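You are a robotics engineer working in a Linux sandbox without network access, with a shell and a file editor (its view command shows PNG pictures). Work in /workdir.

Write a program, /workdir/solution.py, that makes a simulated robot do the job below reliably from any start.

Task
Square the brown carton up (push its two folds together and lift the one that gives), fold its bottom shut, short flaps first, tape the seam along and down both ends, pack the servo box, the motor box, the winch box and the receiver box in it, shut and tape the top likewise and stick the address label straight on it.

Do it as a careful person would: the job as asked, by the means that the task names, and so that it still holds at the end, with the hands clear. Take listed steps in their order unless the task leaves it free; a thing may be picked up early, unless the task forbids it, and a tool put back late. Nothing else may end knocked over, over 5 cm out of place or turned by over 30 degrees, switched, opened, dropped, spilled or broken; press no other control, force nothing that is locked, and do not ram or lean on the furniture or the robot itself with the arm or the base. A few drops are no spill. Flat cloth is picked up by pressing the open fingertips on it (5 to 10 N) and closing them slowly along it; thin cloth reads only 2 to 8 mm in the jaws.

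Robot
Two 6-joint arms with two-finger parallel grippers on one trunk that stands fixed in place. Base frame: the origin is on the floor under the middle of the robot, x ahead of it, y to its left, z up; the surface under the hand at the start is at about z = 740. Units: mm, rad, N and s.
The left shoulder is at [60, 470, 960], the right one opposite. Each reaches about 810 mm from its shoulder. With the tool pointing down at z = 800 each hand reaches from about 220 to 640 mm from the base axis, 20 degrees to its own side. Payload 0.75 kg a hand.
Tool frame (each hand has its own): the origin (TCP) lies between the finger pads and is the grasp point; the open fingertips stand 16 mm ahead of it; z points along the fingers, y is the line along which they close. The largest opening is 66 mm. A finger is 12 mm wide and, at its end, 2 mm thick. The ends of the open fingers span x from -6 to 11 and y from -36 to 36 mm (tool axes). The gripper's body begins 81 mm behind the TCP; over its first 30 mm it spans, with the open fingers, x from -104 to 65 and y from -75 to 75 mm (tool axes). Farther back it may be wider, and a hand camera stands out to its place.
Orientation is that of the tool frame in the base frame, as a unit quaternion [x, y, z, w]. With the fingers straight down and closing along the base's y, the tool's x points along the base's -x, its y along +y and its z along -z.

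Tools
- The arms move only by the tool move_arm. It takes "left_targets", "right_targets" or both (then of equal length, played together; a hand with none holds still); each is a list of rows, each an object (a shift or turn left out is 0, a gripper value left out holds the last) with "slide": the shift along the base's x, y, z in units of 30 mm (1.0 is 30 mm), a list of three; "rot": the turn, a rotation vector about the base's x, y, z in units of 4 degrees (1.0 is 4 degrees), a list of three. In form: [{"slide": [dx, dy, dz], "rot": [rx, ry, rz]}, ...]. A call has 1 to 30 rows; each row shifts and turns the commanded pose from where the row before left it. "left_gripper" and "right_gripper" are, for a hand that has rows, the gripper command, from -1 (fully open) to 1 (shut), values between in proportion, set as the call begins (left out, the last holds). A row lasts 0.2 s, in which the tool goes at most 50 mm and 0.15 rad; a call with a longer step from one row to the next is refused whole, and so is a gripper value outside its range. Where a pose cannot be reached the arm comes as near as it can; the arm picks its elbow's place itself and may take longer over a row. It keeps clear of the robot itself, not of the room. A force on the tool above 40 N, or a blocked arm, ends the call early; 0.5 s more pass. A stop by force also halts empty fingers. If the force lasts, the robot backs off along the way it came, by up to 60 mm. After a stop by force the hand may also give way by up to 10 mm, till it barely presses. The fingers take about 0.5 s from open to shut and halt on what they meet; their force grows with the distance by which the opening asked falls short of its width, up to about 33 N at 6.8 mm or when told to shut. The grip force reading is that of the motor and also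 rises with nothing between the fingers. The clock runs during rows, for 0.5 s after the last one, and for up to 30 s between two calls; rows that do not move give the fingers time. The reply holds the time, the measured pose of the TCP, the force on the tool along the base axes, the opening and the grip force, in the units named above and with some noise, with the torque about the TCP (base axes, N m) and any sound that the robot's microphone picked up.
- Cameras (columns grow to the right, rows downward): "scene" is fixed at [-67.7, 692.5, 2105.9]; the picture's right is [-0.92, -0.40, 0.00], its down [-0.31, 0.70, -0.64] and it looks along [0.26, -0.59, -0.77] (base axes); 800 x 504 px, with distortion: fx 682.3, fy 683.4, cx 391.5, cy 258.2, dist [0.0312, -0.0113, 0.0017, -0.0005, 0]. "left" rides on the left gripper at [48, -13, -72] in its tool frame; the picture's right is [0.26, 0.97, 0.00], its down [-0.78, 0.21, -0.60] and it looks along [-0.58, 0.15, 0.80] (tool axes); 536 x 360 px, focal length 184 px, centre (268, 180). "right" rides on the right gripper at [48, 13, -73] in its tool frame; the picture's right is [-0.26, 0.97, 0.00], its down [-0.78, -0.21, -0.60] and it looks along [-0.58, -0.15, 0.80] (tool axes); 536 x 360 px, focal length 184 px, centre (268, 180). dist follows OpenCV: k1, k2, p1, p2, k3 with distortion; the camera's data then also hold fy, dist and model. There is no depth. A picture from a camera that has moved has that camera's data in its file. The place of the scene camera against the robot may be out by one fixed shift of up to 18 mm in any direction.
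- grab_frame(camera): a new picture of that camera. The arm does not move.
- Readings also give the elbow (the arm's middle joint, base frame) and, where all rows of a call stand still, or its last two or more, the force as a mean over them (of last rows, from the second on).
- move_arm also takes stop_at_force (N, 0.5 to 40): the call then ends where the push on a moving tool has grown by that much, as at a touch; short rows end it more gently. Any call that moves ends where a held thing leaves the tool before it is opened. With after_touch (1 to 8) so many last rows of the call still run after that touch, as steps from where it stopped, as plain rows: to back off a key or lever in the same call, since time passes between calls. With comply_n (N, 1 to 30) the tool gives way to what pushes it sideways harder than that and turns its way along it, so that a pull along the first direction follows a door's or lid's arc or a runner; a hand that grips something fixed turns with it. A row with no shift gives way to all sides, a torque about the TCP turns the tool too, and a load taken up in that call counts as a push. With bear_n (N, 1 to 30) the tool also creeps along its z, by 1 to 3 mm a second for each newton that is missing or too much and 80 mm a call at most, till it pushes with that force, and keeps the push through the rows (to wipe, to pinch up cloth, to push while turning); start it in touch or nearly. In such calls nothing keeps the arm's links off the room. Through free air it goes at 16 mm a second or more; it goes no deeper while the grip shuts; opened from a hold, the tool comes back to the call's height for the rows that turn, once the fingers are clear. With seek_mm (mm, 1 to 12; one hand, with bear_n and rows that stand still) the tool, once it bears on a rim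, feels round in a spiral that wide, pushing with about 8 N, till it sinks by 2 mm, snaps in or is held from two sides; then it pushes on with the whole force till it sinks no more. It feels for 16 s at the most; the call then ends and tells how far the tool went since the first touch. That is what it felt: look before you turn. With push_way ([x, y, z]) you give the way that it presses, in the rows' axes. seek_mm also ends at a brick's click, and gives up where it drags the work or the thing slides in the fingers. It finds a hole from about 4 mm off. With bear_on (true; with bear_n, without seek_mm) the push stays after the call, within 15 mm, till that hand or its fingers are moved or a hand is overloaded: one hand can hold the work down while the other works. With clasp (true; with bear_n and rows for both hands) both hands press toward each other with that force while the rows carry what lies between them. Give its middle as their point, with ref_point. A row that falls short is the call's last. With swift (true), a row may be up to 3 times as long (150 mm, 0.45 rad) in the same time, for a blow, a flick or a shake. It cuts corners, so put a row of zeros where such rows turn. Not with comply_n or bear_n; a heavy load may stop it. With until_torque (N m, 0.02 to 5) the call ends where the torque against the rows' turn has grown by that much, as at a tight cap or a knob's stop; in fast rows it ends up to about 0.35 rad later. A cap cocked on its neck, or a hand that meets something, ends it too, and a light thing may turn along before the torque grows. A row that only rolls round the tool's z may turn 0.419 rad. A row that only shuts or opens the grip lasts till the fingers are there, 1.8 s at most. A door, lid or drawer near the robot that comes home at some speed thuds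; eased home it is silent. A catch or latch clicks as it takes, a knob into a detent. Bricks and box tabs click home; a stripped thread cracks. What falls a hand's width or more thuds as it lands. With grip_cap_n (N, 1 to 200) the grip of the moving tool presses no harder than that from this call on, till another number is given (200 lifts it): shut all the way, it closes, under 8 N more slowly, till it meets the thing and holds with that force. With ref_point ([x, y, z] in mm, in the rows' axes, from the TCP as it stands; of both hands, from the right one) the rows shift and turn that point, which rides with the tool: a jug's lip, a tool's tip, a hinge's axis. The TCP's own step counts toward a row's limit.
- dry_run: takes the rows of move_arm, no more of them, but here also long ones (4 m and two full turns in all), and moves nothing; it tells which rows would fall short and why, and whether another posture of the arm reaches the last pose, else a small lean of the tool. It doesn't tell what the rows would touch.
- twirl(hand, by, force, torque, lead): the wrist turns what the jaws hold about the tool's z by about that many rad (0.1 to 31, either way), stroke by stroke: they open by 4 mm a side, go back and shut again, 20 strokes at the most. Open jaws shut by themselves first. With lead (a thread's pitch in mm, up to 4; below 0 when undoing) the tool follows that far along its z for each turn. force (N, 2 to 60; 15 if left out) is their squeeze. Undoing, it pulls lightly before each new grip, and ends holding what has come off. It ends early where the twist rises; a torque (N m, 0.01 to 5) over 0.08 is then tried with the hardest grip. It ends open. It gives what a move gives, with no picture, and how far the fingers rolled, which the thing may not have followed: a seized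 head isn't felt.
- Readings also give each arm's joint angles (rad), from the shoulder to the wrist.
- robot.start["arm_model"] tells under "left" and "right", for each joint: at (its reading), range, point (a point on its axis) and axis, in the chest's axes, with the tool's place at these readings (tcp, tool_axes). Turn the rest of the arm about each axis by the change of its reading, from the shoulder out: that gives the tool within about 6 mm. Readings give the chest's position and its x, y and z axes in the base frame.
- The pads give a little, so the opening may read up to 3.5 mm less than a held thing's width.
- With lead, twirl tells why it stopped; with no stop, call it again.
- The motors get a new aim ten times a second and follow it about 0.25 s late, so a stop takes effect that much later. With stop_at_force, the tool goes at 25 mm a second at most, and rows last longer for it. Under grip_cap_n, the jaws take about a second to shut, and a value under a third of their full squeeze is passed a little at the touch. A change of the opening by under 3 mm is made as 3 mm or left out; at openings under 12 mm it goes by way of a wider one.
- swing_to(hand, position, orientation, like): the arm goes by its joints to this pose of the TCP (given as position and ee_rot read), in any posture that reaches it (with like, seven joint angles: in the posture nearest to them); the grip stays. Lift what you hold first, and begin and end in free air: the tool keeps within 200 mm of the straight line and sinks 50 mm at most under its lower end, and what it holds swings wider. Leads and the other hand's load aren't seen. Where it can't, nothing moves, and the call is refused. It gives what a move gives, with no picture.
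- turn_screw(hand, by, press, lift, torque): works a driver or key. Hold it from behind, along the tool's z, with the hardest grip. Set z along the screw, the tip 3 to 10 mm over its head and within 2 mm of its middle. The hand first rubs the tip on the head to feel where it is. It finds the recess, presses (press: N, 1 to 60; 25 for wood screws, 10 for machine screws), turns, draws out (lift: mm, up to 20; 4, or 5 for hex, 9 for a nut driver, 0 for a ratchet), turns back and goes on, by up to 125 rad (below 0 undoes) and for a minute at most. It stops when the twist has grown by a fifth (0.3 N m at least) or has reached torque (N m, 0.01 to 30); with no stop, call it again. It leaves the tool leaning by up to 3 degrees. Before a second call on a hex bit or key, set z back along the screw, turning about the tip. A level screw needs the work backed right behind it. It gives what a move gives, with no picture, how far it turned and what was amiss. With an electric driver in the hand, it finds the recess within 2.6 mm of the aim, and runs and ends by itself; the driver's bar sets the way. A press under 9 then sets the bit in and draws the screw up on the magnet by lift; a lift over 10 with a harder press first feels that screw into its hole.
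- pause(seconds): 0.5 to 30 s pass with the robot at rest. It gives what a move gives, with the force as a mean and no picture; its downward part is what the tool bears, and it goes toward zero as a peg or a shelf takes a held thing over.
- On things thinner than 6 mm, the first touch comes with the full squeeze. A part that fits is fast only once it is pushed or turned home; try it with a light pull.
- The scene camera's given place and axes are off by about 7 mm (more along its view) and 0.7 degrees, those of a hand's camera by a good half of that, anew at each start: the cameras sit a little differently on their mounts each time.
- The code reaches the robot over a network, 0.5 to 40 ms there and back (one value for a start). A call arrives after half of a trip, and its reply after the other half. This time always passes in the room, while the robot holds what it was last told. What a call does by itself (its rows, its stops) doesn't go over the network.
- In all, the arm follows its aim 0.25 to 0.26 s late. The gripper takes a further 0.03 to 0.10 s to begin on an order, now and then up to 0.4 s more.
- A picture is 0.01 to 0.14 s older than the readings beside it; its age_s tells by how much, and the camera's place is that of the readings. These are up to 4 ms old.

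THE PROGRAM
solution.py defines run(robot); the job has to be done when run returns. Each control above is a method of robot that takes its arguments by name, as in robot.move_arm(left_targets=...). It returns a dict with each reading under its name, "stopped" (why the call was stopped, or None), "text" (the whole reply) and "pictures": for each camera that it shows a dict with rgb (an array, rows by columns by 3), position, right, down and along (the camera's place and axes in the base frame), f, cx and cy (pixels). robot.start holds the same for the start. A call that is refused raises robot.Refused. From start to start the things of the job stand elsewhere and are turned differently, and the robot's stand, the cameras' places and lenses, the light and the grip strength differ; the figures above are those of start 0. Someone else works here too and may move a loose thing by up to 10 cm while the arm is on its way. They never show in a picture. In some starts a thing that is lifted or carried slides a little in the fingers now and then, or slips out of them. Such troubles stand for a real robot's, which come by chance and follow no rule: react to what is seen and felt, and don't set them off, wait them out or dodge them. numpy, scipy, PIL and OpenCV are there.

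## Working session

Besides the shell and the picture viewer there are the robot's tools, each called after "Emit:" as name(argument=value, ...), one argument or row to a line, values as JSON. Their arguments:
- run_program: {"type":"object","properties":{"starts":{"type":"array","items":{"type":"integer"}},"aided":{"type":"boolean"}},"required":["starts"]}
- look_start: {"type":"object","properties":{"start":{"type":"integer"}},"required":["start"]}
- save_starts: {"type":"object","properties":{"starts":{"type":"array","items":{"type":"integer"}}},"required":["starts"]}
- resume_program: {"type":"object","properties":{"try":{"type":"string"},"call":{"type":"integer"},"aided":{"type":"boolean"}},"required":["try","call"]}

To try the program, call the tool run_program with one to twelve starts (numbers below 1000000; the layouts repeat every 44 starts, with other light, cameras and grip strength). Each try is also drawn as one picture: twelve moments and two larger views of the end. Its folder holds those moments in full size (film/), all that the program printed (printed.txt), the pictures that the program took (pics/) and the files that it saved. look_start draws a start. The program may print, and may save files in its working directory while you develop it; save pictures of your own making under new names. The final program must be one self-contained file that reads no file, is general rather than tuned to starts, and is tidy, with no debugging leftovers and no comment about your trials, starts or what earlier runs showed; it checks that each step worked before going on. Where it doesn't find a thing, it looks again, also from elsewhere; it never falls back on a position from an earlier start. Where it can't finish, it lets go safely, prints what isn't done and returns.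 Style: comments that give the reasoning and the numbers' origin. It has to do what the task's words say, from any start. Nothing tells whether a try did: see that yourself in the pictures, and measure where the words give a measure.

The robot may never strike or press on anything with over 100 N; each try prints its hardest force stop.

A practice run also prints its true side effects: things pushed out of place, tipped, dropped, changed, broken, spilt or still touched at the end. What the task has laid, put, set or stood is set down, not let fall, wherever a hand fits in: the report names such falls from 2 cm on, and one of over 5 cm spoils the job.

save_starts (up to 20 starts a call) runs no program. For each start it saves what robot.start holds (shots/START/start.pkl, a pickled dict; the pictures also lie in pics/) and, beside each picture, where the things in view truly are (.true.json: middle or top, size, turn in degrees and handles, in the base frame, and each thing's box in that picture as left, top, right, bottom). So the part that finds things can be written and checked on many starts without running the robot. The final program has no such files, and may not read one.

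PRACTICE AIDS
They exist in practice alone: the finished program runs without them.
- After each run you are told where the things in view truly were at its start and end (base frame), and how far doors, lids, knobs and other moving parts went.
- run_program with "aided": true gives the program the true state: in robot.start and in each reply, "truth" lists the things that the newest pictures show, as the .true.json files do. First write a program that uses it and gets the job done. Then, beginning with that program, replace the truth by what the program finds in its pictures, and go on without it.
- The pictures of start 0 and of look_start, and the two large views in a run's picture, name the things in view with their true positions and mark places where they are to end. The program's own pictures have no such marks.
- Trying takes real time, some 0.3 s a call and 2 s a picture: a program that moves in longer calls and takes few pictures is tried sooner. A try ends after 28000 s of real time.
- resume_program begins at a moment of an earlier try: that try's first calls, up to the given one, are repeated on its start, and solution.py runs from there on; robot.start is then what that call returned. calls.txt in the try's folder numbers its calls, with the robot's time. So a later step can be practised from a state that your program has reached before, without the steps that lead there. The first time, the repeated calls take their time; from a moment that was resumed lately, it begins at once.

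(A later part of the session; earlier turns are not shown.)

```bash
cd /workdir && cat src/p7_know.py src/p9_run.py
```

```text
# ---------------------------------------------------------------- keeping track of the things

class Moved(Trouble):
    """A thing is not where the step was planned for."""


GUN_BLOCKS = ([((-154, -30, -29), (-15, -4, 18), Pose()), ((60, -63, -29), (154, -10, 29), Pose())]
              + [((-53, -22, -29), (53, 22, 25), Pose((40, 7.5, 0), rz(k * np.pi / 4))) for k in range(4)])


class Job:
    """The robot and what is known about the things."""

    def __init__(self, robot):
        self.body = Body(robot)
        self.left, self.right = self.body.arms
        self.eyes = self.carton = None
        self.last_seen = None      # the carton as the pictures last showed it
        self.places = {}           # name: pose, of what lies about
        self.packed = {}           # name: pose in the carton's frame
        self.held = {}             # name: arm and pose in its tool frame
        self.unsure = []           # what the survey has not shown clearly
        self.home = {}             # name: pose at the start
        self.origin = {}           # name: pose to put it back to
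        self.taped = set()         # the carton's ends whose flaps are held down by tape
        self.sealed = set()        # those on which the strip has been seen to be whole
        self.unchecked = False     # whether tape has been run since it was last looked at
        self.leeway = 3            # by how many mm the hand's balls, which are on the large side, may overlap a thing

    # ---- what is where

    def pose(self, name):
        if name == 'carton':
            return Pose(self.carton.middle, self.carton.pose.R)
        if name in self.held:
            return self.held[name][0].pose @ self.held[name][1]
        return self.carton.pose @ self.packed[name] if name in self.packed else self.places[name]

    def block(self, name):
        return Block(self.pose(name), SIZES[name])

    def set_walls(self):
        """The leaflet leans back from behind the feeder, and a wall stands beyond the gun."""
        x, y, _ = self.places['feeder'].p
        self.leaflet = span(Pose((x + 95, y, TABLE), ry(25 * RAD)), (0, -540, 0), (300, -70, 320))
        self.wall = span(Pose((0, y - 870, TABLE)), (-400, -300, -300), (1200, 0, 1200))

    def room(self, without=()):
        """Everything that lies about, but for the carton."""
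        feeder = self.places['feeder']
        blocks = [span(feeder, (-36, -61, -75), (88, 61, 2)), span(feeder, (-58, -39, -2), (0, 39, 2)), self.leaflet, self.wall]
        if 'tape gun' in self.places:
            blocks += [span(self.places['tape gun'] @ part, low, high) for low, high, part in GUN_BLOCKS]
        return blocks + [self.block(name) for name in self.places if name in SIZES and name not in without]

    def everything(self):
        return self.room() + self.carton.blocks() if self.carton else UNSEEN_ROOM

    def things(self, without=None):
        found = [Thing(SHAPES[name], self.pose(name)) for name in (*self.places, *self.packed, *self.held) if name != without]
        return found + [CartonThing(self.carton)] * (without != 'carton')

    # ---- looking

    def begin(self):
        self.eyes = Eyes(self.body)
        things, matches = calibrate(self.eyes, survey(self.body, self.eyes))
        for arm in self.body.arms:
            arm.goal = arm.correct(self.eyes.joints[arm.hand].x).pose
        self.carton = self.last_seen = things.pop('carton').carton
        self.places = {name: thing.pose for name, thing in things.items()}
        self.set_walls()
        self.unsure = [name for name in things if matches[name].score < 0.6]

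    def see(self, camera):
        return self.eyes.view(*self.eyes.shoot(camera))

    def glance(self, name):
        """Views from the scene camera, and from those hands that have the thing before their cameras."""
        names, middle = ['scene'], self.pose(name).p
        for arm in self.body.arms:
            local = (arm.pose @ nominal_mount(arm.hand)).local(middle)
            if local[2] + (130 if name == 'carton' else 50) > 0.7 * np.linalg.norm(local[:2]):
                names.append(arm.hand)
        return [self.see(camera) for camera in names]

    def look(self, arm, point, bearings, tilts=(15, 35), distances=(300, 360), gaze=19):
        """Takes an empty hand to where its camera sees a point along one of these directions; gives that view.

        The point then lies `gaze` degrees from the tool's axis; from 27 on the fingers are in the way.
        """
        mount, options = nominal_mount(arm.hand), []
        upright = ry(gaze * RAD)
        for R, distance in product(leans(bearings, tilts, (0, 90, 180, 270)), distances):
            options.append([placed(mount.p, R @ upright, point - R[:, 2] * distance)] * 2)
        plan = self.plan(arm, options, self.everything(), [], enough=30)
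        if plan.room < 15:
            raise Trouble('the %s hand has no room to look from there' % arm.hand)
        travel(self.body, arm, plan.posture, self.everything(), step=45)
        self.body.hands({arm: OPEN})
        return self.see(arm.hand)

    def guess(self, name, spread, state=None):
        """A thing as it is thought to be, or in another state, free to move as far as it can."""
        if name in self.held:
            arm, pose = self.held[name]
            return HeldThing(SHAPES[name], arm.pose, state or pose, spread)
        if name != 'carton':
            return Thing(SHAPES[name], state or self.pose(name), spread * ON_TABLE)
        carton = state or self.carton
        flaps = {flap: 7 if flap in carton.loose_flaps else 1.5
                 for flap in CartonThing.FLAPS if carton.shear > 20 * RAD and flap[1] not in self.taped}
        return CartonThing(carton, spread * ON_TABLE, 1 if self.taped else 6, flaps)

    def accept(self, name, thing):
        if name == 'carton':
            self.carton = self.last_seen = thing.carton
        elif name in self.held:
            arm, before = self.held[name]
            self.held[name] = arm, arm.pose.inv() @ thing.pose
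            arm.load[:, :3] = self.held[name][1](before.local(arm.load[:, :3]))
        elif name in self.packed:
            self.packed[name] = self.carton.pose.inv() @ thing.pose
        else:
            self.places[name] = thing.pose

    def odd_flaps(self, carton):
        """How many loose flaps would be where a hand is, or stay right down with nothing on them."""
        if self.unchecked or carton.up in self.taped:
            return 0
        balls = np.vstack([arm.balls() for arm in self.body.arms])
        gaps = {flap: Blocks(carton.blocks(only=flap)).clearance(balls) for flap in carton.loose_flaps}
        return sum(gap < -8 or gap > 15 and carton.fold(flap) > 65 for flap, gap in gaps.items())

    def track(self, name, views, spread=8, thorough=False):
        """Fits a thing near where it is thought to be, and takes that in unless the views speak against it."""
        others = self.things(name)
        match, thing = likeliest(views, others, [self.guess(name, spread)])

        def worth(match, thing):
            return match.support - (45 * self.odd_flaps(thing.carton) if name == 'carton' and thorough else 0)

        def consider(states):
            nonlocal match, thing
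            rivals = [likeliest(views, others, [self.guess(name, spread, state)], (5, 2, 1.2)) for state in states]
            rival = max(rivals, key=lambda found: worth(*found))
            if worth(*rival) > worth(match, thing) + 20:
                match, thing = rival

        # Edges draw the fit only from near by, so a thing's other shapes and swivels are tried one by one.
        if name in self.held and match.part < 0.85:
            consider([Pose(R=ry(a * RAD)) @ self.held[name][1] for a in (-45, -30, -15, 15, 30, 45)])
        if name == 'carton' and match.part < 0.88 and not self.taped:
            consider([thing.carton.sheared(shear) for shear in thing.carton.shear + vec(-20, -10, -5, 5, 10) * RAD if shear > 0])
        for flap in thing.carton.upper_flaps[::-1] if name == 'carton' and thorough and self.carton.up else ():
            if flap in thing.carton.loose_flaps and flap[1] not in self.taped:
                consider([thing.carton.folded({flap: a * RAD}) for a in (-25, 0, 25, 55, 90) if abs(a - thing.carton.fold(flap)) > 18])
        if match.part > 0.6:
            self.accept(name, thing)
        return match

    def states(self, name):
        """The ways in which a thing may have come to rest."""
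        if name == 'carton':
            cartons = [self.carton] + [self.last_seen] * (self.last_seen is not self.carton)
            if not self.taped:
                cartons += [c.sheared(shear * RAD) for c in cartons for shear in ((42, 54, 66, 78, 90) if c.up else (3, 14, 28, 42, 56, 70))]
            return [self.guess(name, 15, c) for c in cartons]
        pose = self.pose(name)
        if name not in GOODS:
            return [self.guess(name, 15)]
        ground = self.ground(pose.p)
        return [self.guess(name, 15)] + [self.guess(name, 15, Pose((*pose.p[:2], ground + np.abs(R[2]) @ SIZES[name] / 2), R))
                                         for R in (np.eye(3), ry(np.pi / 2), rx(np.pi / 2))]

    def ground(self, point):
        """The height at which a box would lie here: on the carton's floor, on the board or on the table."""
        board = self.block('board')
        if self.carton.encloses(point):
            return TABLE + 2 * CARD
        return TABLE + 2 * board.half[2] * np.all(np.abs(board.pose.local(point)[:2]) < board.half[:2])

    def hunt(self, name, views, far, known):
        """Searches the views for a thing in each of its states, up to `far` from where it was; tells if that beats the known match."""
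        others, views = self.things(name), [view.frozen() for view in views]
        step, turns = (9, range(-75, 91, 15)) if name in GOODS else (12, range(-40, 41, 10) if far < 200 else range(-180, 180, 12))
        candidates = (thing.moved(Pose(Z * (self.ground(thing.pose.p) - self.ground(state.pose.p)) * (name in GOODS)))
                      for state in self.states(name)
                      for thing in search(views, others, state, patch(far, far, step), np.array(turns) * RAD)[:3])
        match, thing = likeliest(views, others, candidates, enough=0.85 if name == 'carton' else 0.7)
        better = match.part > 0.6 and match.shown > 20 and match.support > known.support + 8
        if better:
            self.accept(name, thing)
        return better

    def find(self, name, arms=None, spread=8):
        """Makes sure of where a thing is; if need be, those of the arms that are free go and look from other sides."""
        views, before = self.glance(name), self.pose(name).p
        free = [arm for arm in arms or (self.right, self.left) if arm.load is None and not arm.bearing]
        sides = [(arm, -arm.side * bearing) for bearing in (60, 0, 120) for arm in free]
        while True:
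            match = self.track(name, views, spread, True)
            # It is sought as far as someone may have moved it; in the last looks, as far as it may have fallen.
            far = 130 if len(sides) > 1 else 240
            if name not in self.held and match.part < 0.75 and self.hunt(name, views, far, match):
                match = self.track(name, views, spread, True)
            # From one side alone, a flap or a thing that has moved may be anywhere along the line of sight.
            plain = name != 'carton' and np.linalg.norm(self.pose(name).p - before) < 10
            if match.sure and (plain or len(views) > 1) or not sides:
                break
            arm, bearing = sides.pop(0)
            try:
                views.append(self.look(arm, self.pose(name).p, (bearing - 30, bearing, bearing + 30)))
            except Trouble:
                pass
        if match.score < 0.5:
            raise Trouble('the %s is not to be seen' % name)
        self.review(views, name)

    def review(self, views, seen):
        """Others work here too: searches for whatever else ought to show in these views and does not."""
        names, things = list(self.places), self.things()
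        settled = [seen] + ['feeder'] * ('label' in self.packed or 'loose label' in self.held)      # it is known by its label
        for name, match in zip(names, fit([view.frozen() for view in views], things, things[:len(names)], [2])):
            if name not in settled and match.shown > 40 and match.part < 0.25:
                self.hunt(name, views, 130, match)

    def confirm(self, name, *plans):
        """Looks once more from the beginning of the plans, and gives their paths, shifted with the thing."""
        before, match = self.pose(name), self.track(name, self.glance(name), 5)
        if match.refuted:
            self.find(name, [plan.arm for plan in plans])
            raise Moved
        if max(np.divide(before.gap(self.pose(name)), (8, 6 * RAD))) > 1:
            raise Moved
        return [[self.pose(name) @ before.inv() @ pose for pose in plan.path] for plan in plans]

    # ---- moving among them

    def plan(self, arm, options, keep=None, work=None, **more):
        """The best of these paths; see `choose`. The carton is the work unless told otherwise."""
        return choose(self.body, arm, options, self.room() if keep is None else keep,
                      self.carton.blocks() if work is None else work, **more)

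    def enter(self, plan):
        """Takes the arm to the beginning of a planned path."""
        if plan.room < -self.leeway:
            raise Trouble('the %s hand has no room for its next step' % plan.arm.hand)
        travel(self.body, plan.arm, plan.posture, self.everything(), margin=15, within=2)
        return plan

    def reach(self, arm, *options, **more):
        return self.enter(self.plan(arm, *options, **more))

    def bear(self, arm, force):
        """Leaves the hand pressing down."""
        arm.bearing = True
        self.body.play({arm: [arm.goal] * 12}, press=[arm], bear_n=force, push_way=[0, 0, -1], bear_on=True)

    def lift_off(self, arm, aside=0):
        """Bearing down leaves the soft arm's aim up to 6 cm low, so the hand has to be seen to rise before it goes on."""
        arm.bearing = False
        self.body.go(arm, arm.pose.shifted(Z * 35 + aside), step=12, within=6)

    def touch(self, arm):
        """Lets the fingertips down till they rest, and gives the hand's pose there."""
        self.body.push(arm, [arm.goal] * 8, bear_n=4, push_way=[0, 0, -1])
        arm.goal, arm.lag = arm.pose, np.zeros(6)      # the next move then begins without a jerk
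        return arm.pose

    def take(self, name, arm, balls, pose):
        """Notes that a thing is in the jaws, at a pose in the tool frame; `balls` lie round it in its own frame."""
        self.places.pop(name, None)
        self.held[name], arm.load = (arm, pose), arm.holding(balls, pose).load

    def leave(self, name, pose=None):
        self.places[name] = pose or self.pose(name)
        self.forget(name)

    def forget(self, name):
        self.held.pop(name)[0].load = None

    def park(self, arm):
        travel(self.body, arm, PARKED[arm.hand], self.everything(), step=45)


def patient(step):
    """Begins a step anew when its thing turns out to have moved while the arm was on its way."""
    def again(*args):
        for _ in range(4):
            try:
                return step(*args)
            except Moved:
                pass
        raise Trouble('the work does not stay where it is seen')
    return again

# ---------------------------------------------------------------- the whole job

def let_go(job, arm):
    """Frees a hand after a step that went wrong, and takes it back the way that its fingers point."""
    body, name = job.body, next((name for name, (holder, _) in job.held.items() if holder is arm), None)
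    if arm.bearing:
        job.lift_off(arm)
    arm.lag = np.zeros(6)
    if name == 'loose label':      # it would stick wherever it was put
        return retreat(body, arm, Z * 50)
    if name and arm.width < max(10, arm.asked + 1.5):
        pose = job.pose(name)
        job.leave(name, Pose((*pose.p[:2], job.origin[name].p[2]), job.origin[name].R))
    if name in job.held:
        retreat(body, arm, Z * 120)
        put_box_back(job, name) if name in GOODS else put_gun_back(job)
    elif arm.pose.p[2] < TABLE + 300:
        if arm.width > arm.asked + 0.7:
            body.grip(arm, min(OPEN, arm.width + 20))
        retreat(body, arm, -55 * arm.pose.R[:, 2], Z * 70)


def free_hands(job):
    """Takes both hands out of the work and out of each other's way, as far as that can be done."""
    for action, arm in product((let_go, Job.park), (job.right, job.left)):
        for _ in range(3):
            try:
                action(job, arm)
                break
            except Trouble:
                pass


def pursue(job, next_step):
    """Does the step that the state of things calls for, and looks again, till there is none."""
    tried = Counter()
    while max(tried.values(), default=0) < 9:
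        step = next_step
        try:
            step, *args = next_step(job, tried) or [None]
            if not step:
                return
            step(job, *args)
            job.leeway = 3
        except Trouble as trouble:
            print('Once more, as %s.' % trouble)
            job.leeway += 1.5
            free_hands(job)
        tried[step] += 1
    raise Trouble('one of its steps fails again and again')


def surveying(job, tried):
    if not job.carton:
        return (Job.begin,)
    while job.unsure:
        job.find(job.unsure[-1])
        job.unsure.pop()
    job.home = dict(job.places)


def seen_carton(job):
    job.find('carton')
    return job.carton


def opening(job, tried):
    carton = seen_carton(job)
    if carton.shear < (6.5 if tried[open_carton] >= tried[crack_carton] else 4.2) * RAD:
        return (crack_carton, *((21, 0), (23, -3), (18, 2), (26, 0))[tried[crack_carton] % 4])
    if not carton.up:
        return (open_carton,) if carton.shear < 40 * RAD else (tip_up, 'bottom', tipping_place(job), TURNING_YAW)


def shutting(job, tried):
    if 'tape gun' in job.origin:
        job.find('tape gun', [job.right])
        if not gun_at(job, job.origin['tape gun']) and tried[return_gun] < 3:
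            return (return_gun,)
        del job.origin['tape gun']
    carton, place = seen_carton(job), work_place(job)
    if not carton.up:
        return (tip_up, 'top', place, WORK_YAW) if job.taped else opening(job, tried)
    if job.unchecked:
        return (check_tape,)
    if carton.up in job.sealed:
        return None
    if carton.up in job.taped and tried[check_tape] > 3:      # a fifth strip would not do what four have not done
        return print('The tape on the carton\'s %s could not be seen to be whole.' % carton.up)
    folds = [carton.fold(flap) for flap in carton.upper_flaps]
    if max(folds[2:]) > 22:
        return (shut_and_tape,) if carton.near(place, WORK_YAW, 28, 8) or tried[slide_shut] > 2 else (slide_shut, place, WORK_YAW)
    if not job.taped and (max(folds[:2]) < 15 or carton.shear < 76 * RAD):
        return square_up if carton.near(place, WORK_YAW, 60, 25) else shift_carton, place, WORK_YAW
    if carton.near(place, WORK_YAW, *((20, 6) if tried[shift_carton] < 3 else (30, 9))):
        return (shut_and_tape,)
    return shift_carton, place, WORK_YAW


def turning_over(job, tried):
    carton, place = seen_carton(job), turning_place(job)
    if carton.up == 'bottom':
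        return (lay_down, place + (15, 0)) if carton.near(place, TURNING_YAW, 30, 10) else (slide_shut, place, TURNING_YAW)
    if not carton.up:
        return tip_up, 'top', packing_place(job), PACKING_YAW
    if not carton.near(packing_place(job), PACKING_YAW, 25, 10):
        return shift_carton, packing_place(job), PACKING_YAW


def packing(name):
    def next_step(job, tried):
        job.find(name)
        if job.carton.encloses(job.pose(name).p):
            job.packed[name] = job.carton.pose.inv() @ job.places.pop(name)
        else:
            return pack_box, name
    return next_step


def labelling(job, tried):
    carton, place = seen_carton(job), work_place(job)
    if 'loose label' in job.held:
        return (stick_label,)
    if 'label' not in job.packed:
        if not carton.near(place, WORK_YAW, *((15, 6) if tried[take_label] else (35, 14))) and tried[slide_shut] < 3:
            return slide_shut, place, WORK_YAW
        job.find('feeder')
        return (take_label,)
    K = label_place(job)
    views = [job.look(job.right, K.p, (60, 100, 140), (10, 30), (220, 280)), job.see('scene')]
    job.track('carton', views, 3)
    # A part that still stands up does not show where it would lie.
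    if job.track('label', views).part < 0.85 and tried[press_on] < 2:
        return press_on, (1, 0, -1)
    off, askew = label_place(job).gap(job.pose('label'))
    print('The label lies %.0f mm from the middle of its flap and %.0f degrees from straight.' % (off, askew / RAD))


STAGES = ([('find the things', surveying), ('open the carton', opening), ('square it up, shut and tape its bottom', shutting),
           ('turn it over', turning_over)] + [('pack the ' + name, packing(name)) for name in GOODS]
          + [('shut and tape its top', shutting), ('stick the label on', labelling)])


def run(robot):
    job, stages = Job(robot), list(STAGES)
    try:
        while stages:
            pursue(job, stages[0][1])
            del stages[0]
    except Trouble as trouble:
        print('Stopped, as %s. Not done: %s.' % (trouble, '; '.join(what for what, _ in stages)))
    free_hands(job)
    job.body.hands({arm: OPEN for arm in job.body.arms})
```

```bash
cd /workdir && sed -n 1,480p src/p8_steps.py
```

```text
# ---------------------------------------------------------------- places for the work

TURNING_YAW = 10 * RAD       # its ends then point at the two hands
WORK_YAW = 52 * RAD          # the left hand can then hold the carton while the gun goes down either end
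PACKING_YAW = 85 * RAD


def work_place(job):
    """Where the carton is shut: as near to the left arm as board and feeder allow.

    It keeps about as far from the table's edge as the board does, 30 mm from the robot's stand, and
    with its flaps within the right arm's reach. The hand must fit beside the gun.
    """
    room, (x, y, _) = Blocks(job.room(without=GOODS)), job.home['board'].p
    x = np.clip(x + 5, 352, 425)
    for y in np.arange(min(y - 200, max(-140, job.home['tape gun'].p[1] + 270)), -400, -5):
        K = Carton.standing((x, y), WORK_YAW, 'bottom').rim
        outline = [(*K([u * 124, v * 87, 0])[:2], z, 0) for u in (-1, 0, 1) for v in (-1, 0, 1) for z in (TABLE + 5, TABLE + 70)]
        if room.clearance(np.array(outline)) > 22:
            return vec(x, y)
    raise Trouble('there is no free place for the carton')


def tipping_place(job):
    """Unsquared, the carton is 300 mm long."""
    x, y = work_place(job)
    return vec(x, min(y, job.places['board'].p[1] - 290))


def turning_place(job):
    """With its ends toward the two arms, the carton keeps 40 mm from the board and leaves the hand room by the gun."""
    return vec(job.home['board'].p[0] + 40, min(job.places['board'].p[1] - 272, max(-115, job.places['tape gun'].p[1] + 300)))


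def packing_place(job):
    """Side on and well to the right of the board, so that a box can be put down between the two."""
    return vec(min(job.home['board'].p[0] + 5, 430), max(job.places['tape gun'].p[1] + 205, min(job.places['board'].p[1] - 420, -255)))


# ---------------------------------------------------------------- squaring the carton up

def under_fold(angle, lead, below):
    """A finger's place (y, z) under the right fold, which turns about the front wall's edge."""
    return -LONG / 2 + lead - WIDE * np.cos(angle * RAD), WIDE * np.sin(angle * RAD) - below


def stand_at_folds(job, plans, places, enough):
    """Brings a hand over each fold, at the best of these places along them, and lets the left one down.

    Its fingertips stand on the table, or the carton would slip under them.
    """
    both = max(possible(plans, places), key=lambda both: min(enough, both[0].room, both[1].room))
    stop, path = job.confirm('carton', *map(job.enter, both))
    job.body.go(job.left, stop[1], step=10, within=2)
    return job.touch(job.left), path


@patient
def crack_carton(job, force, skew):
    """Pushes the flat carton's folds together and lifts the right one till the walls have given.

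    The push opens it only by the 3 mm that its line lies above the lower creases. So the fingers
    stand upright, where they meet both layers, and rock through that. The right ones lean along
    the fold, so that one corner of them leads.
    """
    body, left, right = job.body, job.left, job.right
    C = job.carton.pose
    way = C.R[:, 1]
    body.hands({left: 0, right: 0})
    # Angle of the walls, lean of the tool and push in N.
    steps = ((1.2, -2, force), (7, 6, force), (16, 8, 0.6 * force), (29, 8, 6), (42, 8, 2), (55, 8, 2))
    ajar = job.carton.shear / RAD - 2
    risen = Carton(C, 52 * RAD).blocks()

    def plans(x):
        stops = [[placed(TIP, R, C([x, y, z])) for y, z in ((136, 35), (135, 5), (124, 5))]
                 for R in leans((-60, -75, -90), (12, 18, 24), (0, 150, 180, 210), C.R)]
        pushes = [[placed(TIP, C.R @ rx((across + skew) * RAD) @ ry(along * RAD) @ DOWN @ rz(roll),
                          C([np.clip(x, -34, 34), y, z]))
                   for across, (y, z) in [(-2, (-306, 30)), (-2, (-305, 5))]
                   + [(across, under_fold(max(a, ajar), 4, 1.5 + a / 6)) for a, across, _ in steps]]
                  for along in (-15, 15) for roll in (0, np.pi)]
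        return job.plan(left, stops, job.room() + risen), job.plan(right, pushes)

    stop, path = stand_at_folds(job, plans, (-34, 0, -64, 34), 8)
    # Landed on the fold, the left fingers would hold it shut. So they come from the side, and push the carton
    # on till it is 45 mm from the board.
    spare = Blocks([job.block('board')]).clearance(np.array([[*stop(TIP), 0]])) + C.local(stop(TIP))[1] - 124
    body.push(left, [stop.shifted(way * (128 - np.clip(45 - spare, 5, 30) - C.local(stop(TIP))[1]))], step=2.5,
              bear_n=3, push_way=[0, 0, -1])
    stop = job.touch(left)
    slid = Pose(way * min(0, C.local(stop(TIP))[1] - 128))
    job.carton = job.carton.moved(slid)
    path, = job.confirm('carton', Plan(right, [slid @ pose for pose in path], None, 0))
    body.go(right, *path[:2], step=10, within=2)
    lift = Z * (job.touch(right).p[2] - path[1].p[2] + 5)
    pushes = [right.braced(pose.shifted(lift), way * s[2]) for pose, s in zip(path[2:], steps)]
    # The left arm is not led, and soon left alone: stretched out, it would read its own friction as a force of 25 N.
    body.move({left: [left.braced(stop, -way * s[2], standing=True) for s in steps[:3]], right: pushes[:3]},
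              press=body.arms, unled=[left], step=4)
    body.move({right: pushes[3:]}, press=[right], step=5)
    body.go(right, *[pose.shifted(-way * 4) for pose in path[6:3:-1]], path[1].shifted(Z * 25), path[0].shifted(Z * 40), step=10)
    retreat(body, left, way * 14 + Z * 4, -90 * stop.R[:, 2])
    job.carton = job.carton.sheared(12 * RAD)


@patient
def open_carton(job):
    """Lifts the right fold of the cracked carton up and over, well past square."""
    body, left, right = job.body, job.left, job.right
    C, shear = job.carton.pose, job.carton.shear / RAD
    body.hands({left: 0, right: OPEN})
    first = under_fold(shear, -16, min(10, 3 * shear - 4))
    rise = [under_fold(a, 14, min(14, a)) for a in np.linspace(shear, 70, 7)]
    # Creases spring back to 0.4 of their largest fold. On the way over, the carton is slid to the
    # right, to keep its left wall off the goods.
    over = [under_fold(a, slid - CARD / np.sin(a * RAD) + 18 / np.tan(a * RAD), below)
            for a, slid, below in ((90, 11, 14), (98, 8, 15), (108, 5, 16), (134, -35, 10),
                                   (120, -35, 18), (105, -35, 16), (92, -35, 12), (90, -36, 2))]
    risen = Carton(C, 88 * RAD).blocks()

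    def plans(x):
        stops = [[placed(TIP, R, C([x, y, z])) for y, z in ((134, 35), (130, 7))]
                 for R in leans((-75, -90, -105), (30, 35, 42), (30, 120, 150, 180, 210), C.R)]
        pushes = [[placed(TIP - Y * OPEN / 2 * np.sign(R[1, 1]), R, C([np.clip(x, -34, 34), y, z]))
                   for y, z in [np.add(first, (-3, 35)), first] + rise + over]
                  for R in (C.R @ rx(20 * RAD) @ ry(along * RAD) @ DOWN @ rz(roll)
                            for along in (0, -15, 15, -28) for roll in (0, np.pi))]
        return job.plan(left, stops, job.room() + risen), job.plan(right, pushes)

    stop, path = stand_at_folds(job, plans, (-34, 0, 34, -64, 64, -74), 10)
    body.go(right, path[1], step=10, within=2)
    body.push(right, path[2:10], step=6)
    # The other finger now presses on top, so that the table's friction can take the left hand's place.
    job.touch(right)
    job.bear(right, 16)
    retreat(body, left, -50 * stop.R[:, 2], C.R @ vec(0, 120, 130))
    body.push(right, path[10:12], step=7, bear_n=10, push_way=[0, 0, -1])
    body.push(right, path[12:13], step=7)
    body.push(right, path[13:15], step=7)
    body.push(right, path[15:], step=3)
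    job.lift_off(right, C.R @ vec(0, -14, -20))
    retreat(body, right, Z * 60)
    job.carton = job.carton.sheared(77 * RAD).moved(Pose(-52 * C.R[:, 1]))


def tumbled(carton, edge, away, place, yaw, steps):
    """The carton as it tips `away` over an edge on the table, while it is dragged to a place and yaw.

    A step is the angle that it has tipped by, the part of the drag that is done, and the edge's height.
    """
    def moved(shift, angle, part, lift=0):
        R = rz(part * carton.swing_to(yaw)) @ turn(np.cross(Z, away) * angle * RAD)
        return carton.moved(placed(edge, R, edge + part * shift + Z * lift))

    shift = np.r_[place - moved(0, 90, 1).middle[:2], 0]
    return [moved(shift, *step) for step in steps]


def pinch_flaps(job, *arms):
    """A flap between the shut jaws reads 2 mm."""
    job.body.hands({arm: 0 for arm in arms})
    if min(arm.width for arm in arms) < 1:
        raise Trouble('a flap is not in the jaws')


def leave_flaps(job, *arms):
    job.body.hands({arm: 50 for arm in arms})
    for arm in arms:
        retreat(job.body, arm, -70 * arm.pose.R[:, 2])


@patient
def tip_up(job, end, place, yaw):
    """Takes the lying carton by the upper flap of that end, and stands it on the other end."""
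    body, right = job.body, job.right
    carton = job.carton
    away = carton.pose.R[:, 0] * (1 if end == 'bottom' else -1)
    low = Pose(vec(*carton.middle[:2], TABLE), frame(Z, x=away))
    edge = low([HIGH / 2 + (FLAP if end == 'bottom' else CARD), 0, 0])
    # At about 55 degrees the edge is right under the hand and would jam if it dragged, so there it is lifted.
    way = tumbled(carton, edge, low.R[:, 0], place, yaw,
                  ((25, 0.05), (38, 0.3, 6), (50, 0.75, 14), (55, 1, 14), (58, 1, 2), (70, 1, 1), (80, 1), (90, 1)))
    # The flap is taken in line with the carton's weight. It is bent up, as the hand cannot lie level.
    crease = low @ Pose((-HIGH / 2, 0, WIDE * np.sin(carton.shear) + CARD / 2))
    paths = []
    for R in leans((0, 15, 30, 45, -15, -30), [90], (90, 270)):
        grip = Pose((-60, 0, 0), R)
        first = crease @ Pose(R=ry(27 * RAD)) @ grip
        paths.append([(first @ Pose((0, 0, -50))).shifted(-Z * 14), first.shifted(-Z * 14), first]
                     + [step.pose @ carton.pose.inv() @ crease @ grip for step in way])
    body.hands({right: 60})
    path, = job.confirm('carton', job.reach(right, paths))
    body.go(right, path[1], step=10, within=2)
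    body.go(right, path[2], step=4, grips={right: 0}, rest=2)
    pinch_flaps(job, right)
    job.carton = Carton.standing(place, way[-1].yaw, end, job.carton.shear, carton.folds)
    body.carry(right, path[3:], within=None, step=12)
    leave_flaps(job, right)


def sliding(carton, place, yaw, shear):
    """The standing carton on its way to a place, yaw and shear."""
    middle, shift = carton.middle, np.r_[place - carton.middle[:2], 0]
    return [carton.sheared(carton.shear + t * (shear - carton.shear))
            .moved(placed(middle, rz(t * carton.swing_to(yaw)), middle + t * shift)) for t in (0, 0.33, 0.67, 1)]


def flap_paths(way, flap, spot, skews, bends=(0,)):
    """A hand's ways on to a spot of an upright flap, which it may bend outward, and on with the cartons of `way`."""
    paths = []
    for bent, skew, face in product(bends, skews, (Z, -Z)):
        grip = Pose((*spot, 0), frame(rz(skew * RAD) @ -X, y=face))
        poses = [carton.folded({flap: -bent * RAD} if bent else {}).plate(flap) @ grip for carton in way]
        over = Pose(way[0].plate(flap)(grip.p), poses[0].R)
        paths.append([over @ Pose((0, 0, spot[0] - FLAP - 32)), over] + poses)
    return paths


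@patient
def draw_square(job, place, yaw):
    """Each hand pinches a short flap toward a blunt corner; they draw the carton to its place, and a little past square.

    The right hand then bends its flap in and keeps hold of it.
    """
    body, way = job.body, sliding(job.carton, place, yaw, 95 * RAD)
    near, far = job.carton.upper_flaps[:2]
    way += [way[-1].folded({far: a * RAD}) for a in (20, 40)]
    body.hands({job.left: OPEN, job.right: 50})
    # The right hand passes between the long flaps only with its camera on the near side. The left cannot reach that far upright.
    right, left = job.confirm('carton', job.reach(job.right, flap_paths(way, far, (68, -30), (10, 4))[::2]),
                              job.reach(job.left, flap_paths(way[:4], near, (48, -46), (0, -12, 12), (22, 33, 44))))
    body.go(job.right, right[1], step=12, within=2.5)
    body.go(job.left, left[1], step=12, within=3)
    body.move({job.left: left[2:3], job.right: right[2:3]}, step=7, grips=dict.fromkeys(body.arms, 0), rest=2)
    pinch_flaps(job, *body.arms)
    job.carton = way[3]
    body.move({job.left: left[3:], job.right: right[3:6]}, step=6)
    body.move({job.left: left[-1:], job.right: right[5:]}, step=7)
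    # The left flap keeps half of the bend that it was taken with.
    job.carton = way[-1].folded({near: np.arcsin(job.carton.plate(near).R[:, 2] @ left[-1].R[:, 2]) / -2})
    leave_flaps(job, job.left)
    return right[-2]


@patient
def crease_short(job):
    """The left hand pushes its short flap right in, in line with the right hand's hold.

    The push would let the walls swing back, so the fingertips also rub the flap the other way.
    """
    K, flap = job.carton.rim, job.carton.upper_flaps[0]
    job.body.hands({job.left: 0})
    push, = job.confirm('carton', short_push(job, K.local(job.right.pose.p)[1], 24))
    job.body.push(job.left, push[1:], step=7)
    leave_short(job)
    job.carton = job.carton.folded({flap: 35 * RAD})


def square_up(job, place, yaw):
    """The carton would spring back at the next touch. Short flaps that lean in between the long ones keep it square."""
    eased = draw_square(job, place, yaw)
    job.find('carton', [job.left])
    crease_short(job)
    job.body.go(job.right, eased, step=7)
    leave_flaps(job, job.right)
    job.carton = job.carton.folded({job.carton.upper_flaps[1]: 25 * RAD})


@patient
def shift_carton(job, place, yaw):
    """Slides the open, standing carton to a place, by a flap."""
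    carton, right = job.carton, job.right
    # The flap has about 3 degrees of play in the jaws.
    way = sliding(carton, place, yaw + np.clip(carton.swing_to(yaw), -3 * RAD, 3 * RAD), carton.shear)
    job.body.hands({right: 44})
    path, = job.confirm('carton', job.reach(right, [path for flap in carton.upper_flaps if carton.fold(flap) < 35
                                                    for path in flap_paths(way, flap, (60, 0), (0, -20, 20, -40, 40))]))
    job.body.go(right, path[1], step=12, within=2)
    pinch_flaps(job, right)
    job.carton = way[-1]
    job.body.carry(right, path[3:], step=12)
    leave_flaps(job, right)


# ---------------------------------------------------------------- folding an end shut

def on_short(side, angle, reach, along, off=3.0):
    """A point `off` outside a short flap that is folded by `angle`, in the rim's frame."""
    c, s = np.cos(angle * RAD), np.sin(angle * RAD)
    return vec(side * (LONG / 2 - reach * s + off * c), along, -CARD + reach * c + off * s)


def on_long(side, angle, reach, along, off=3.0):
    c, s = np.cos(angle * RAD), np.sin(angle * RAD)
    return vec(along, side * (WIDE / 2 - reach * s + off * c), reach * c + off * s)


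def folding(job, flap):
    """A flap's angles, from where it is to right in."""
    return np.linspace(min(job.carton.fold(flap), 60), 91, 7)


def short_push(job, line, drift=0):
    """Brings the left hand before the short flap on its side, to push it in along a line of the rim's frame."""
    K, shorts = job.carton.rim, job.carton.upper_flaps[:2]
    angles = folding(job, shorts[0])
    points = [on_short(-1, angles[0], 64, line, 45)] + [on_short(-1, a, 64 - a / 7, line + drift * min(1, k / 4))
                                                        for k, a in enumerate(angles)]
    return job.reach(job.left, [[placed(TIP, R, K(point)) for point in points]
                                for R in leans((0, -12, -25), (45, 55, 65, 72), (0, 90, 180, 270), K.R)],
                     job.room() + job.carton.blocks(shorts))


def leave_short(job):
    K = job.carton.rim
    retreat(job.body, job.left, K.R @ vec(-15, 0, 20), K.R @ vec(-90, 0, 40), step=14)


@patient
def fold_shorts(job):
    """Pushes the short flaps against each other, and leaves the right jaws as a wedge between their edges.

    Every flap springs back when let go, and the carton slides at a touch. So each push has a
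    counter-push, and each flap is held till the next one lies on it.
    """
    body, left, right = job.body, job.left, job.right
    shorts = job.carton.upper_flaps[:2]
    angles = folding(job, shorts[1])
    body.hands({left: 0, right: OPEN})
    line = -9      # as far from the first long flap as the hand's camera allows

    def pose(point, finger=0, tilt=0):
        K = job.carton.rim
        return placed(TIP - Y * finger, K.R @ rx(tilt * RAD) @ frame(-Z, x=-Y), K(point))

    paths = [[pose(on_short(1, a, reach, line, off), 34, tilt * max(0, 1 - a / 60))
              for a, reach, off in [(angles[0], 110, 30), (angles[0], 68, 30)] + [(a, 68 + a / 15, 3) for a in angles]]
             for tilt in (0, 15, 25)]
    wedge, push = job.confirm('carton', job.reach(right, paths), short_push(job, line))
    body.go(right, wedge[1], step=12, within=2)
    body.move({left: push[1:], right: wedge[2:]}, step=7)
    job.carton = job.carton.folded({flap: np.pi / 2 for flap in shorts})
    # The weaker flap has given first, and the carton has slid that way.
    match = job.track('carton', job.glance('carton'))
    x, _, z = job.carton.rim.local(left.pose(TIP))
    if match.refuted or not -100 < x < -40 or z > 16:
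        raise Trouble('the carton has slid from under the fingers')
    body.go(right, *[pose((x, line, z)) for x, z in ((2, -6), (0, -15), (0, -23))], step=5)
    leave_short(job)


@patient
def fold_first_long(job):
    """A push would only slide the carton, so the left hand takes the flap by its end, turns it in and keeps hold."""
    body, left, right = job.body, job.left, job.right
    flap = job.carton.upper_flaps[2]
    way = sliding(job.carton, work_place(job), WORK_YAW, job.carton.shear)
    # From 38 degrees on it holds the short flaps, and the carton is drawn back to its place. At 68 the lower finger meets them.
    steps = [carton.rim @ Pose((0, WIDE / 2, 0), rx(max(a, carton.fold(flap)) * RAD))
             for carton, a in zip(way[:1] * 2 + way + way[-1:], (-30, 19, 38, 48, 58, 68, 38))]
    paths = []
    for slant, face in product((0, 12, 24, 36, -10), (Y, -Y)):
        grip = Pose((8 - LONG / 2, 0, 68), ry(slant * RAD) @ frame(X, y=face))
        paths.append([steps[0] @ grip @ Pose((0, 0, -48))] + [step @ grip for step in steps])
    body.hands({left: 36})
    path, = job.confirm('carton', job.reach(left, paths))
    body.go(left, path[1], step=8, within=2)
    pinch_flaps(job, left)
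    body.push(left, path[2:4], step=7)
    if right.pose.p[2] < steps[0].p[2] + 20:
        body.go(right, right.pose.shifted(Z * 140), step=15, grips={right: 56})
    body.push(left, path[4:-1], step=7)
    job.carton = way[-1].folded({flap: 65 * RAD})
    return path[-1]


@patient
def fold_second_long(job):
    """The upper right finger folds the last flap and stays on it; the lower one backs the wall."""
    body, right = job.body, job.right
    K, flap = job.carton.rim, job.carton.upper_flaps[3]
    angles, paths = folding(job, flap), []
    for R in leans((90, 105, 120), (35, 45), (90, 270), K.R):
        across = R[:, 1] * np.sign(R[2, 1]) * OPEN
        last = across @ K.R[:, 1] - CARD
        # The lower finger passes the crease 12 mm off, or it would land on it, and only then comes in to the wall.
        reaches = np.interp(angles, (0, 45, 75, 91), (70, last + 4, last - 9, last))
        points = [on_long(-1, angles[0], reaches[0] - 4, -45, 35)] + [on_long(-1, a, r, -45) for a, r in zip(angles, reaches)]
        paths.append([placed(TIP, R, K(point) - across / 2) for point in points])
    body.hands({right: OPEN})
    path, = job.confirm('carton', job.reach(right, paths, job.room() + job.carton.blocks([flap])))
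    body.push(right, path[1:5], step=7)
    body.push(right, path[5:], step=7)
    job.bear(right, 14)
    job.carton = job.carton.folded({flap: np.pi / 2})


@patient
def hold_seam(job):
    """One left finger folds the first long flap right down; the other lands on the second one."""
    body, left, right = job.body, job.left, job.right
    K, flap = job.carton.rim, job.carton.upper_flaps[2]
    angles, paths = folding(job, flap), []
    for R in leans((0, -12, -24), (35, 45, 55, 65), (0, 180), K.R):
        across = R[:, 1] * np.sign(R[:, 1] @ K.R[:, 1]) * 62
        x = -97 + across @ K.R[:, 0]
        points = [on_long(1, angles[0], 66, x, 24)] + [on_long(1, a, np.interp(a, (30, 91), (68, 56)), x, 5) for a in angles]
        paths.append([placed(TIP, R, K(point) - across / 2) for point in points])
    body.hands({left: 60})
    hold, = job.confirm('carton', job.reach(left, paths, job.room() + job.carton.blocks([flap])))
    body.push(left, hold[1:], step=7)
    job.bear(left, 19)
    if right.bearing:
        job.lift_off(right, K.R[:, 1] * -14)
        retreat(body, right, K.R @ vec(30, -40, 80))
    job.carton = job.carton.folded({flap: np.pi / 2})


def fold_shut(job):
    """Short flaps first, then the long ones; the left hand stays on the seam."""
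    def check(free, *least):
        job.find('carton', [free])
        if any(job.carton.fold(flap) < angle for flap, angle in zip(job.carton.upper_flaps[2:], least)):
            raise Trouble('a flap has not stayed down')

    first, second = job.carton.upper_flaps[2:]
    if max(job.carton.fold(first), job.carton.fold(second)) < 22:
        fold_shorts(job)
    if min(job.carton.fold(first), job.carton.fold(second)) < 80:
        eased = fold_first_long(job)
        check(job.right, 45)
        fold_second_long(job)
        job.body.go(job.left, eased, step=7)
        leave_flaps(job, job.left)
        job.carton = job.carton.folded({first: 36 * RAD})
        check(job.left, 20, 75)
    hold_seam(job)
    check(job.right, 80, 80)


# ---------------------------------------------------------------- taping

ROLLER = vec(141.5, -50.5, 0)
GUN_BALLS = np.array([(x, -18, 0, 22) for x in (-135, -100, -65, -30)]
                     + [(40, 7, 0, 58), (100, -40, 0, 30), (135, -45, 0, 28)], float)
SLANT = 12
END, TOP = LONG / 2 + CARD + 12, 14.5      # where the roller's middle is when it touches an end wall or the top


def gun_grip(slant, cant=0):
    """At the root of the handle, next to the gun's weight. The fingers meet its lower edges, and it swivels about these.

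    With the fingers slanted away from the roller, the wrist stays well bent along the seam.
    """
    return placed((2, 0, 12), rx(cant * RAD) @ ry(slant * RAD) @ DOWN @ rz(np.pi), (-47.5, -18.7, -14))


def gun_way(job, gun, held):
    """The ways up with the lying gun and down again; `held` is the hand's pose on the gun in the air.

    Lifted flat, the gun would swivel in the jaws under its weight. So it is first rolled on to its
    edge, with its nose on the table, which also sets the slant. The wrist is already turned over as
    for taping; it reaches the handle only with the fingers pointing forward.
    """
    right, nose = job.right, ROLLER - (0, 12, 26)
    room, loaded = Blocks(job.carton.blocks() + [job.wall]), right.holding(GUN_BALLS, held.inv())
    for aside, cant, slant, yaw, drag in product((25, 65, 105), (0, 4, 8, 12), (-12, -20, -5), (-25, -40), (0, 70, 140)):
        grip = gun @ gun_grip(slant, cant)
        way = [grip @ Pose((0, 0, -60)), grip]
        for roll, moved, slanted in ((cant, 0, 0), (20, 0.3, 0.1), (35, 0.7, 0.5), (46, 1, 1), (58, 1, 1)):
            R = rz(moved * (yaw * RAD - gun.yaw)) @ gun.R @ ry(4 * moved * RAD) @ rx(roll * RAD)
            hand = gun_grip(slant).toward(held, slanted)
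            at = vec(*grip.p[:2], TABLE + 3) + moved * vec(-drag, aside, 0) + Z * (R @ (hand.p - nose))[2]
            way.append(Pose(at, R @ hand.R))
        way.append(way[-1].shifted(Z * 130))
        track = right.traced(right.inverse(way[0])[1], between(way))
        if (track and min(map(joint_room, track)) > 0.12 and max(q[4] for q in track) < -0.4 and min(map(right.slack, way)) > 18
                and min(room.clearance(loaded.balls(q)) for q in track[3:]) > -job.leeway):
```

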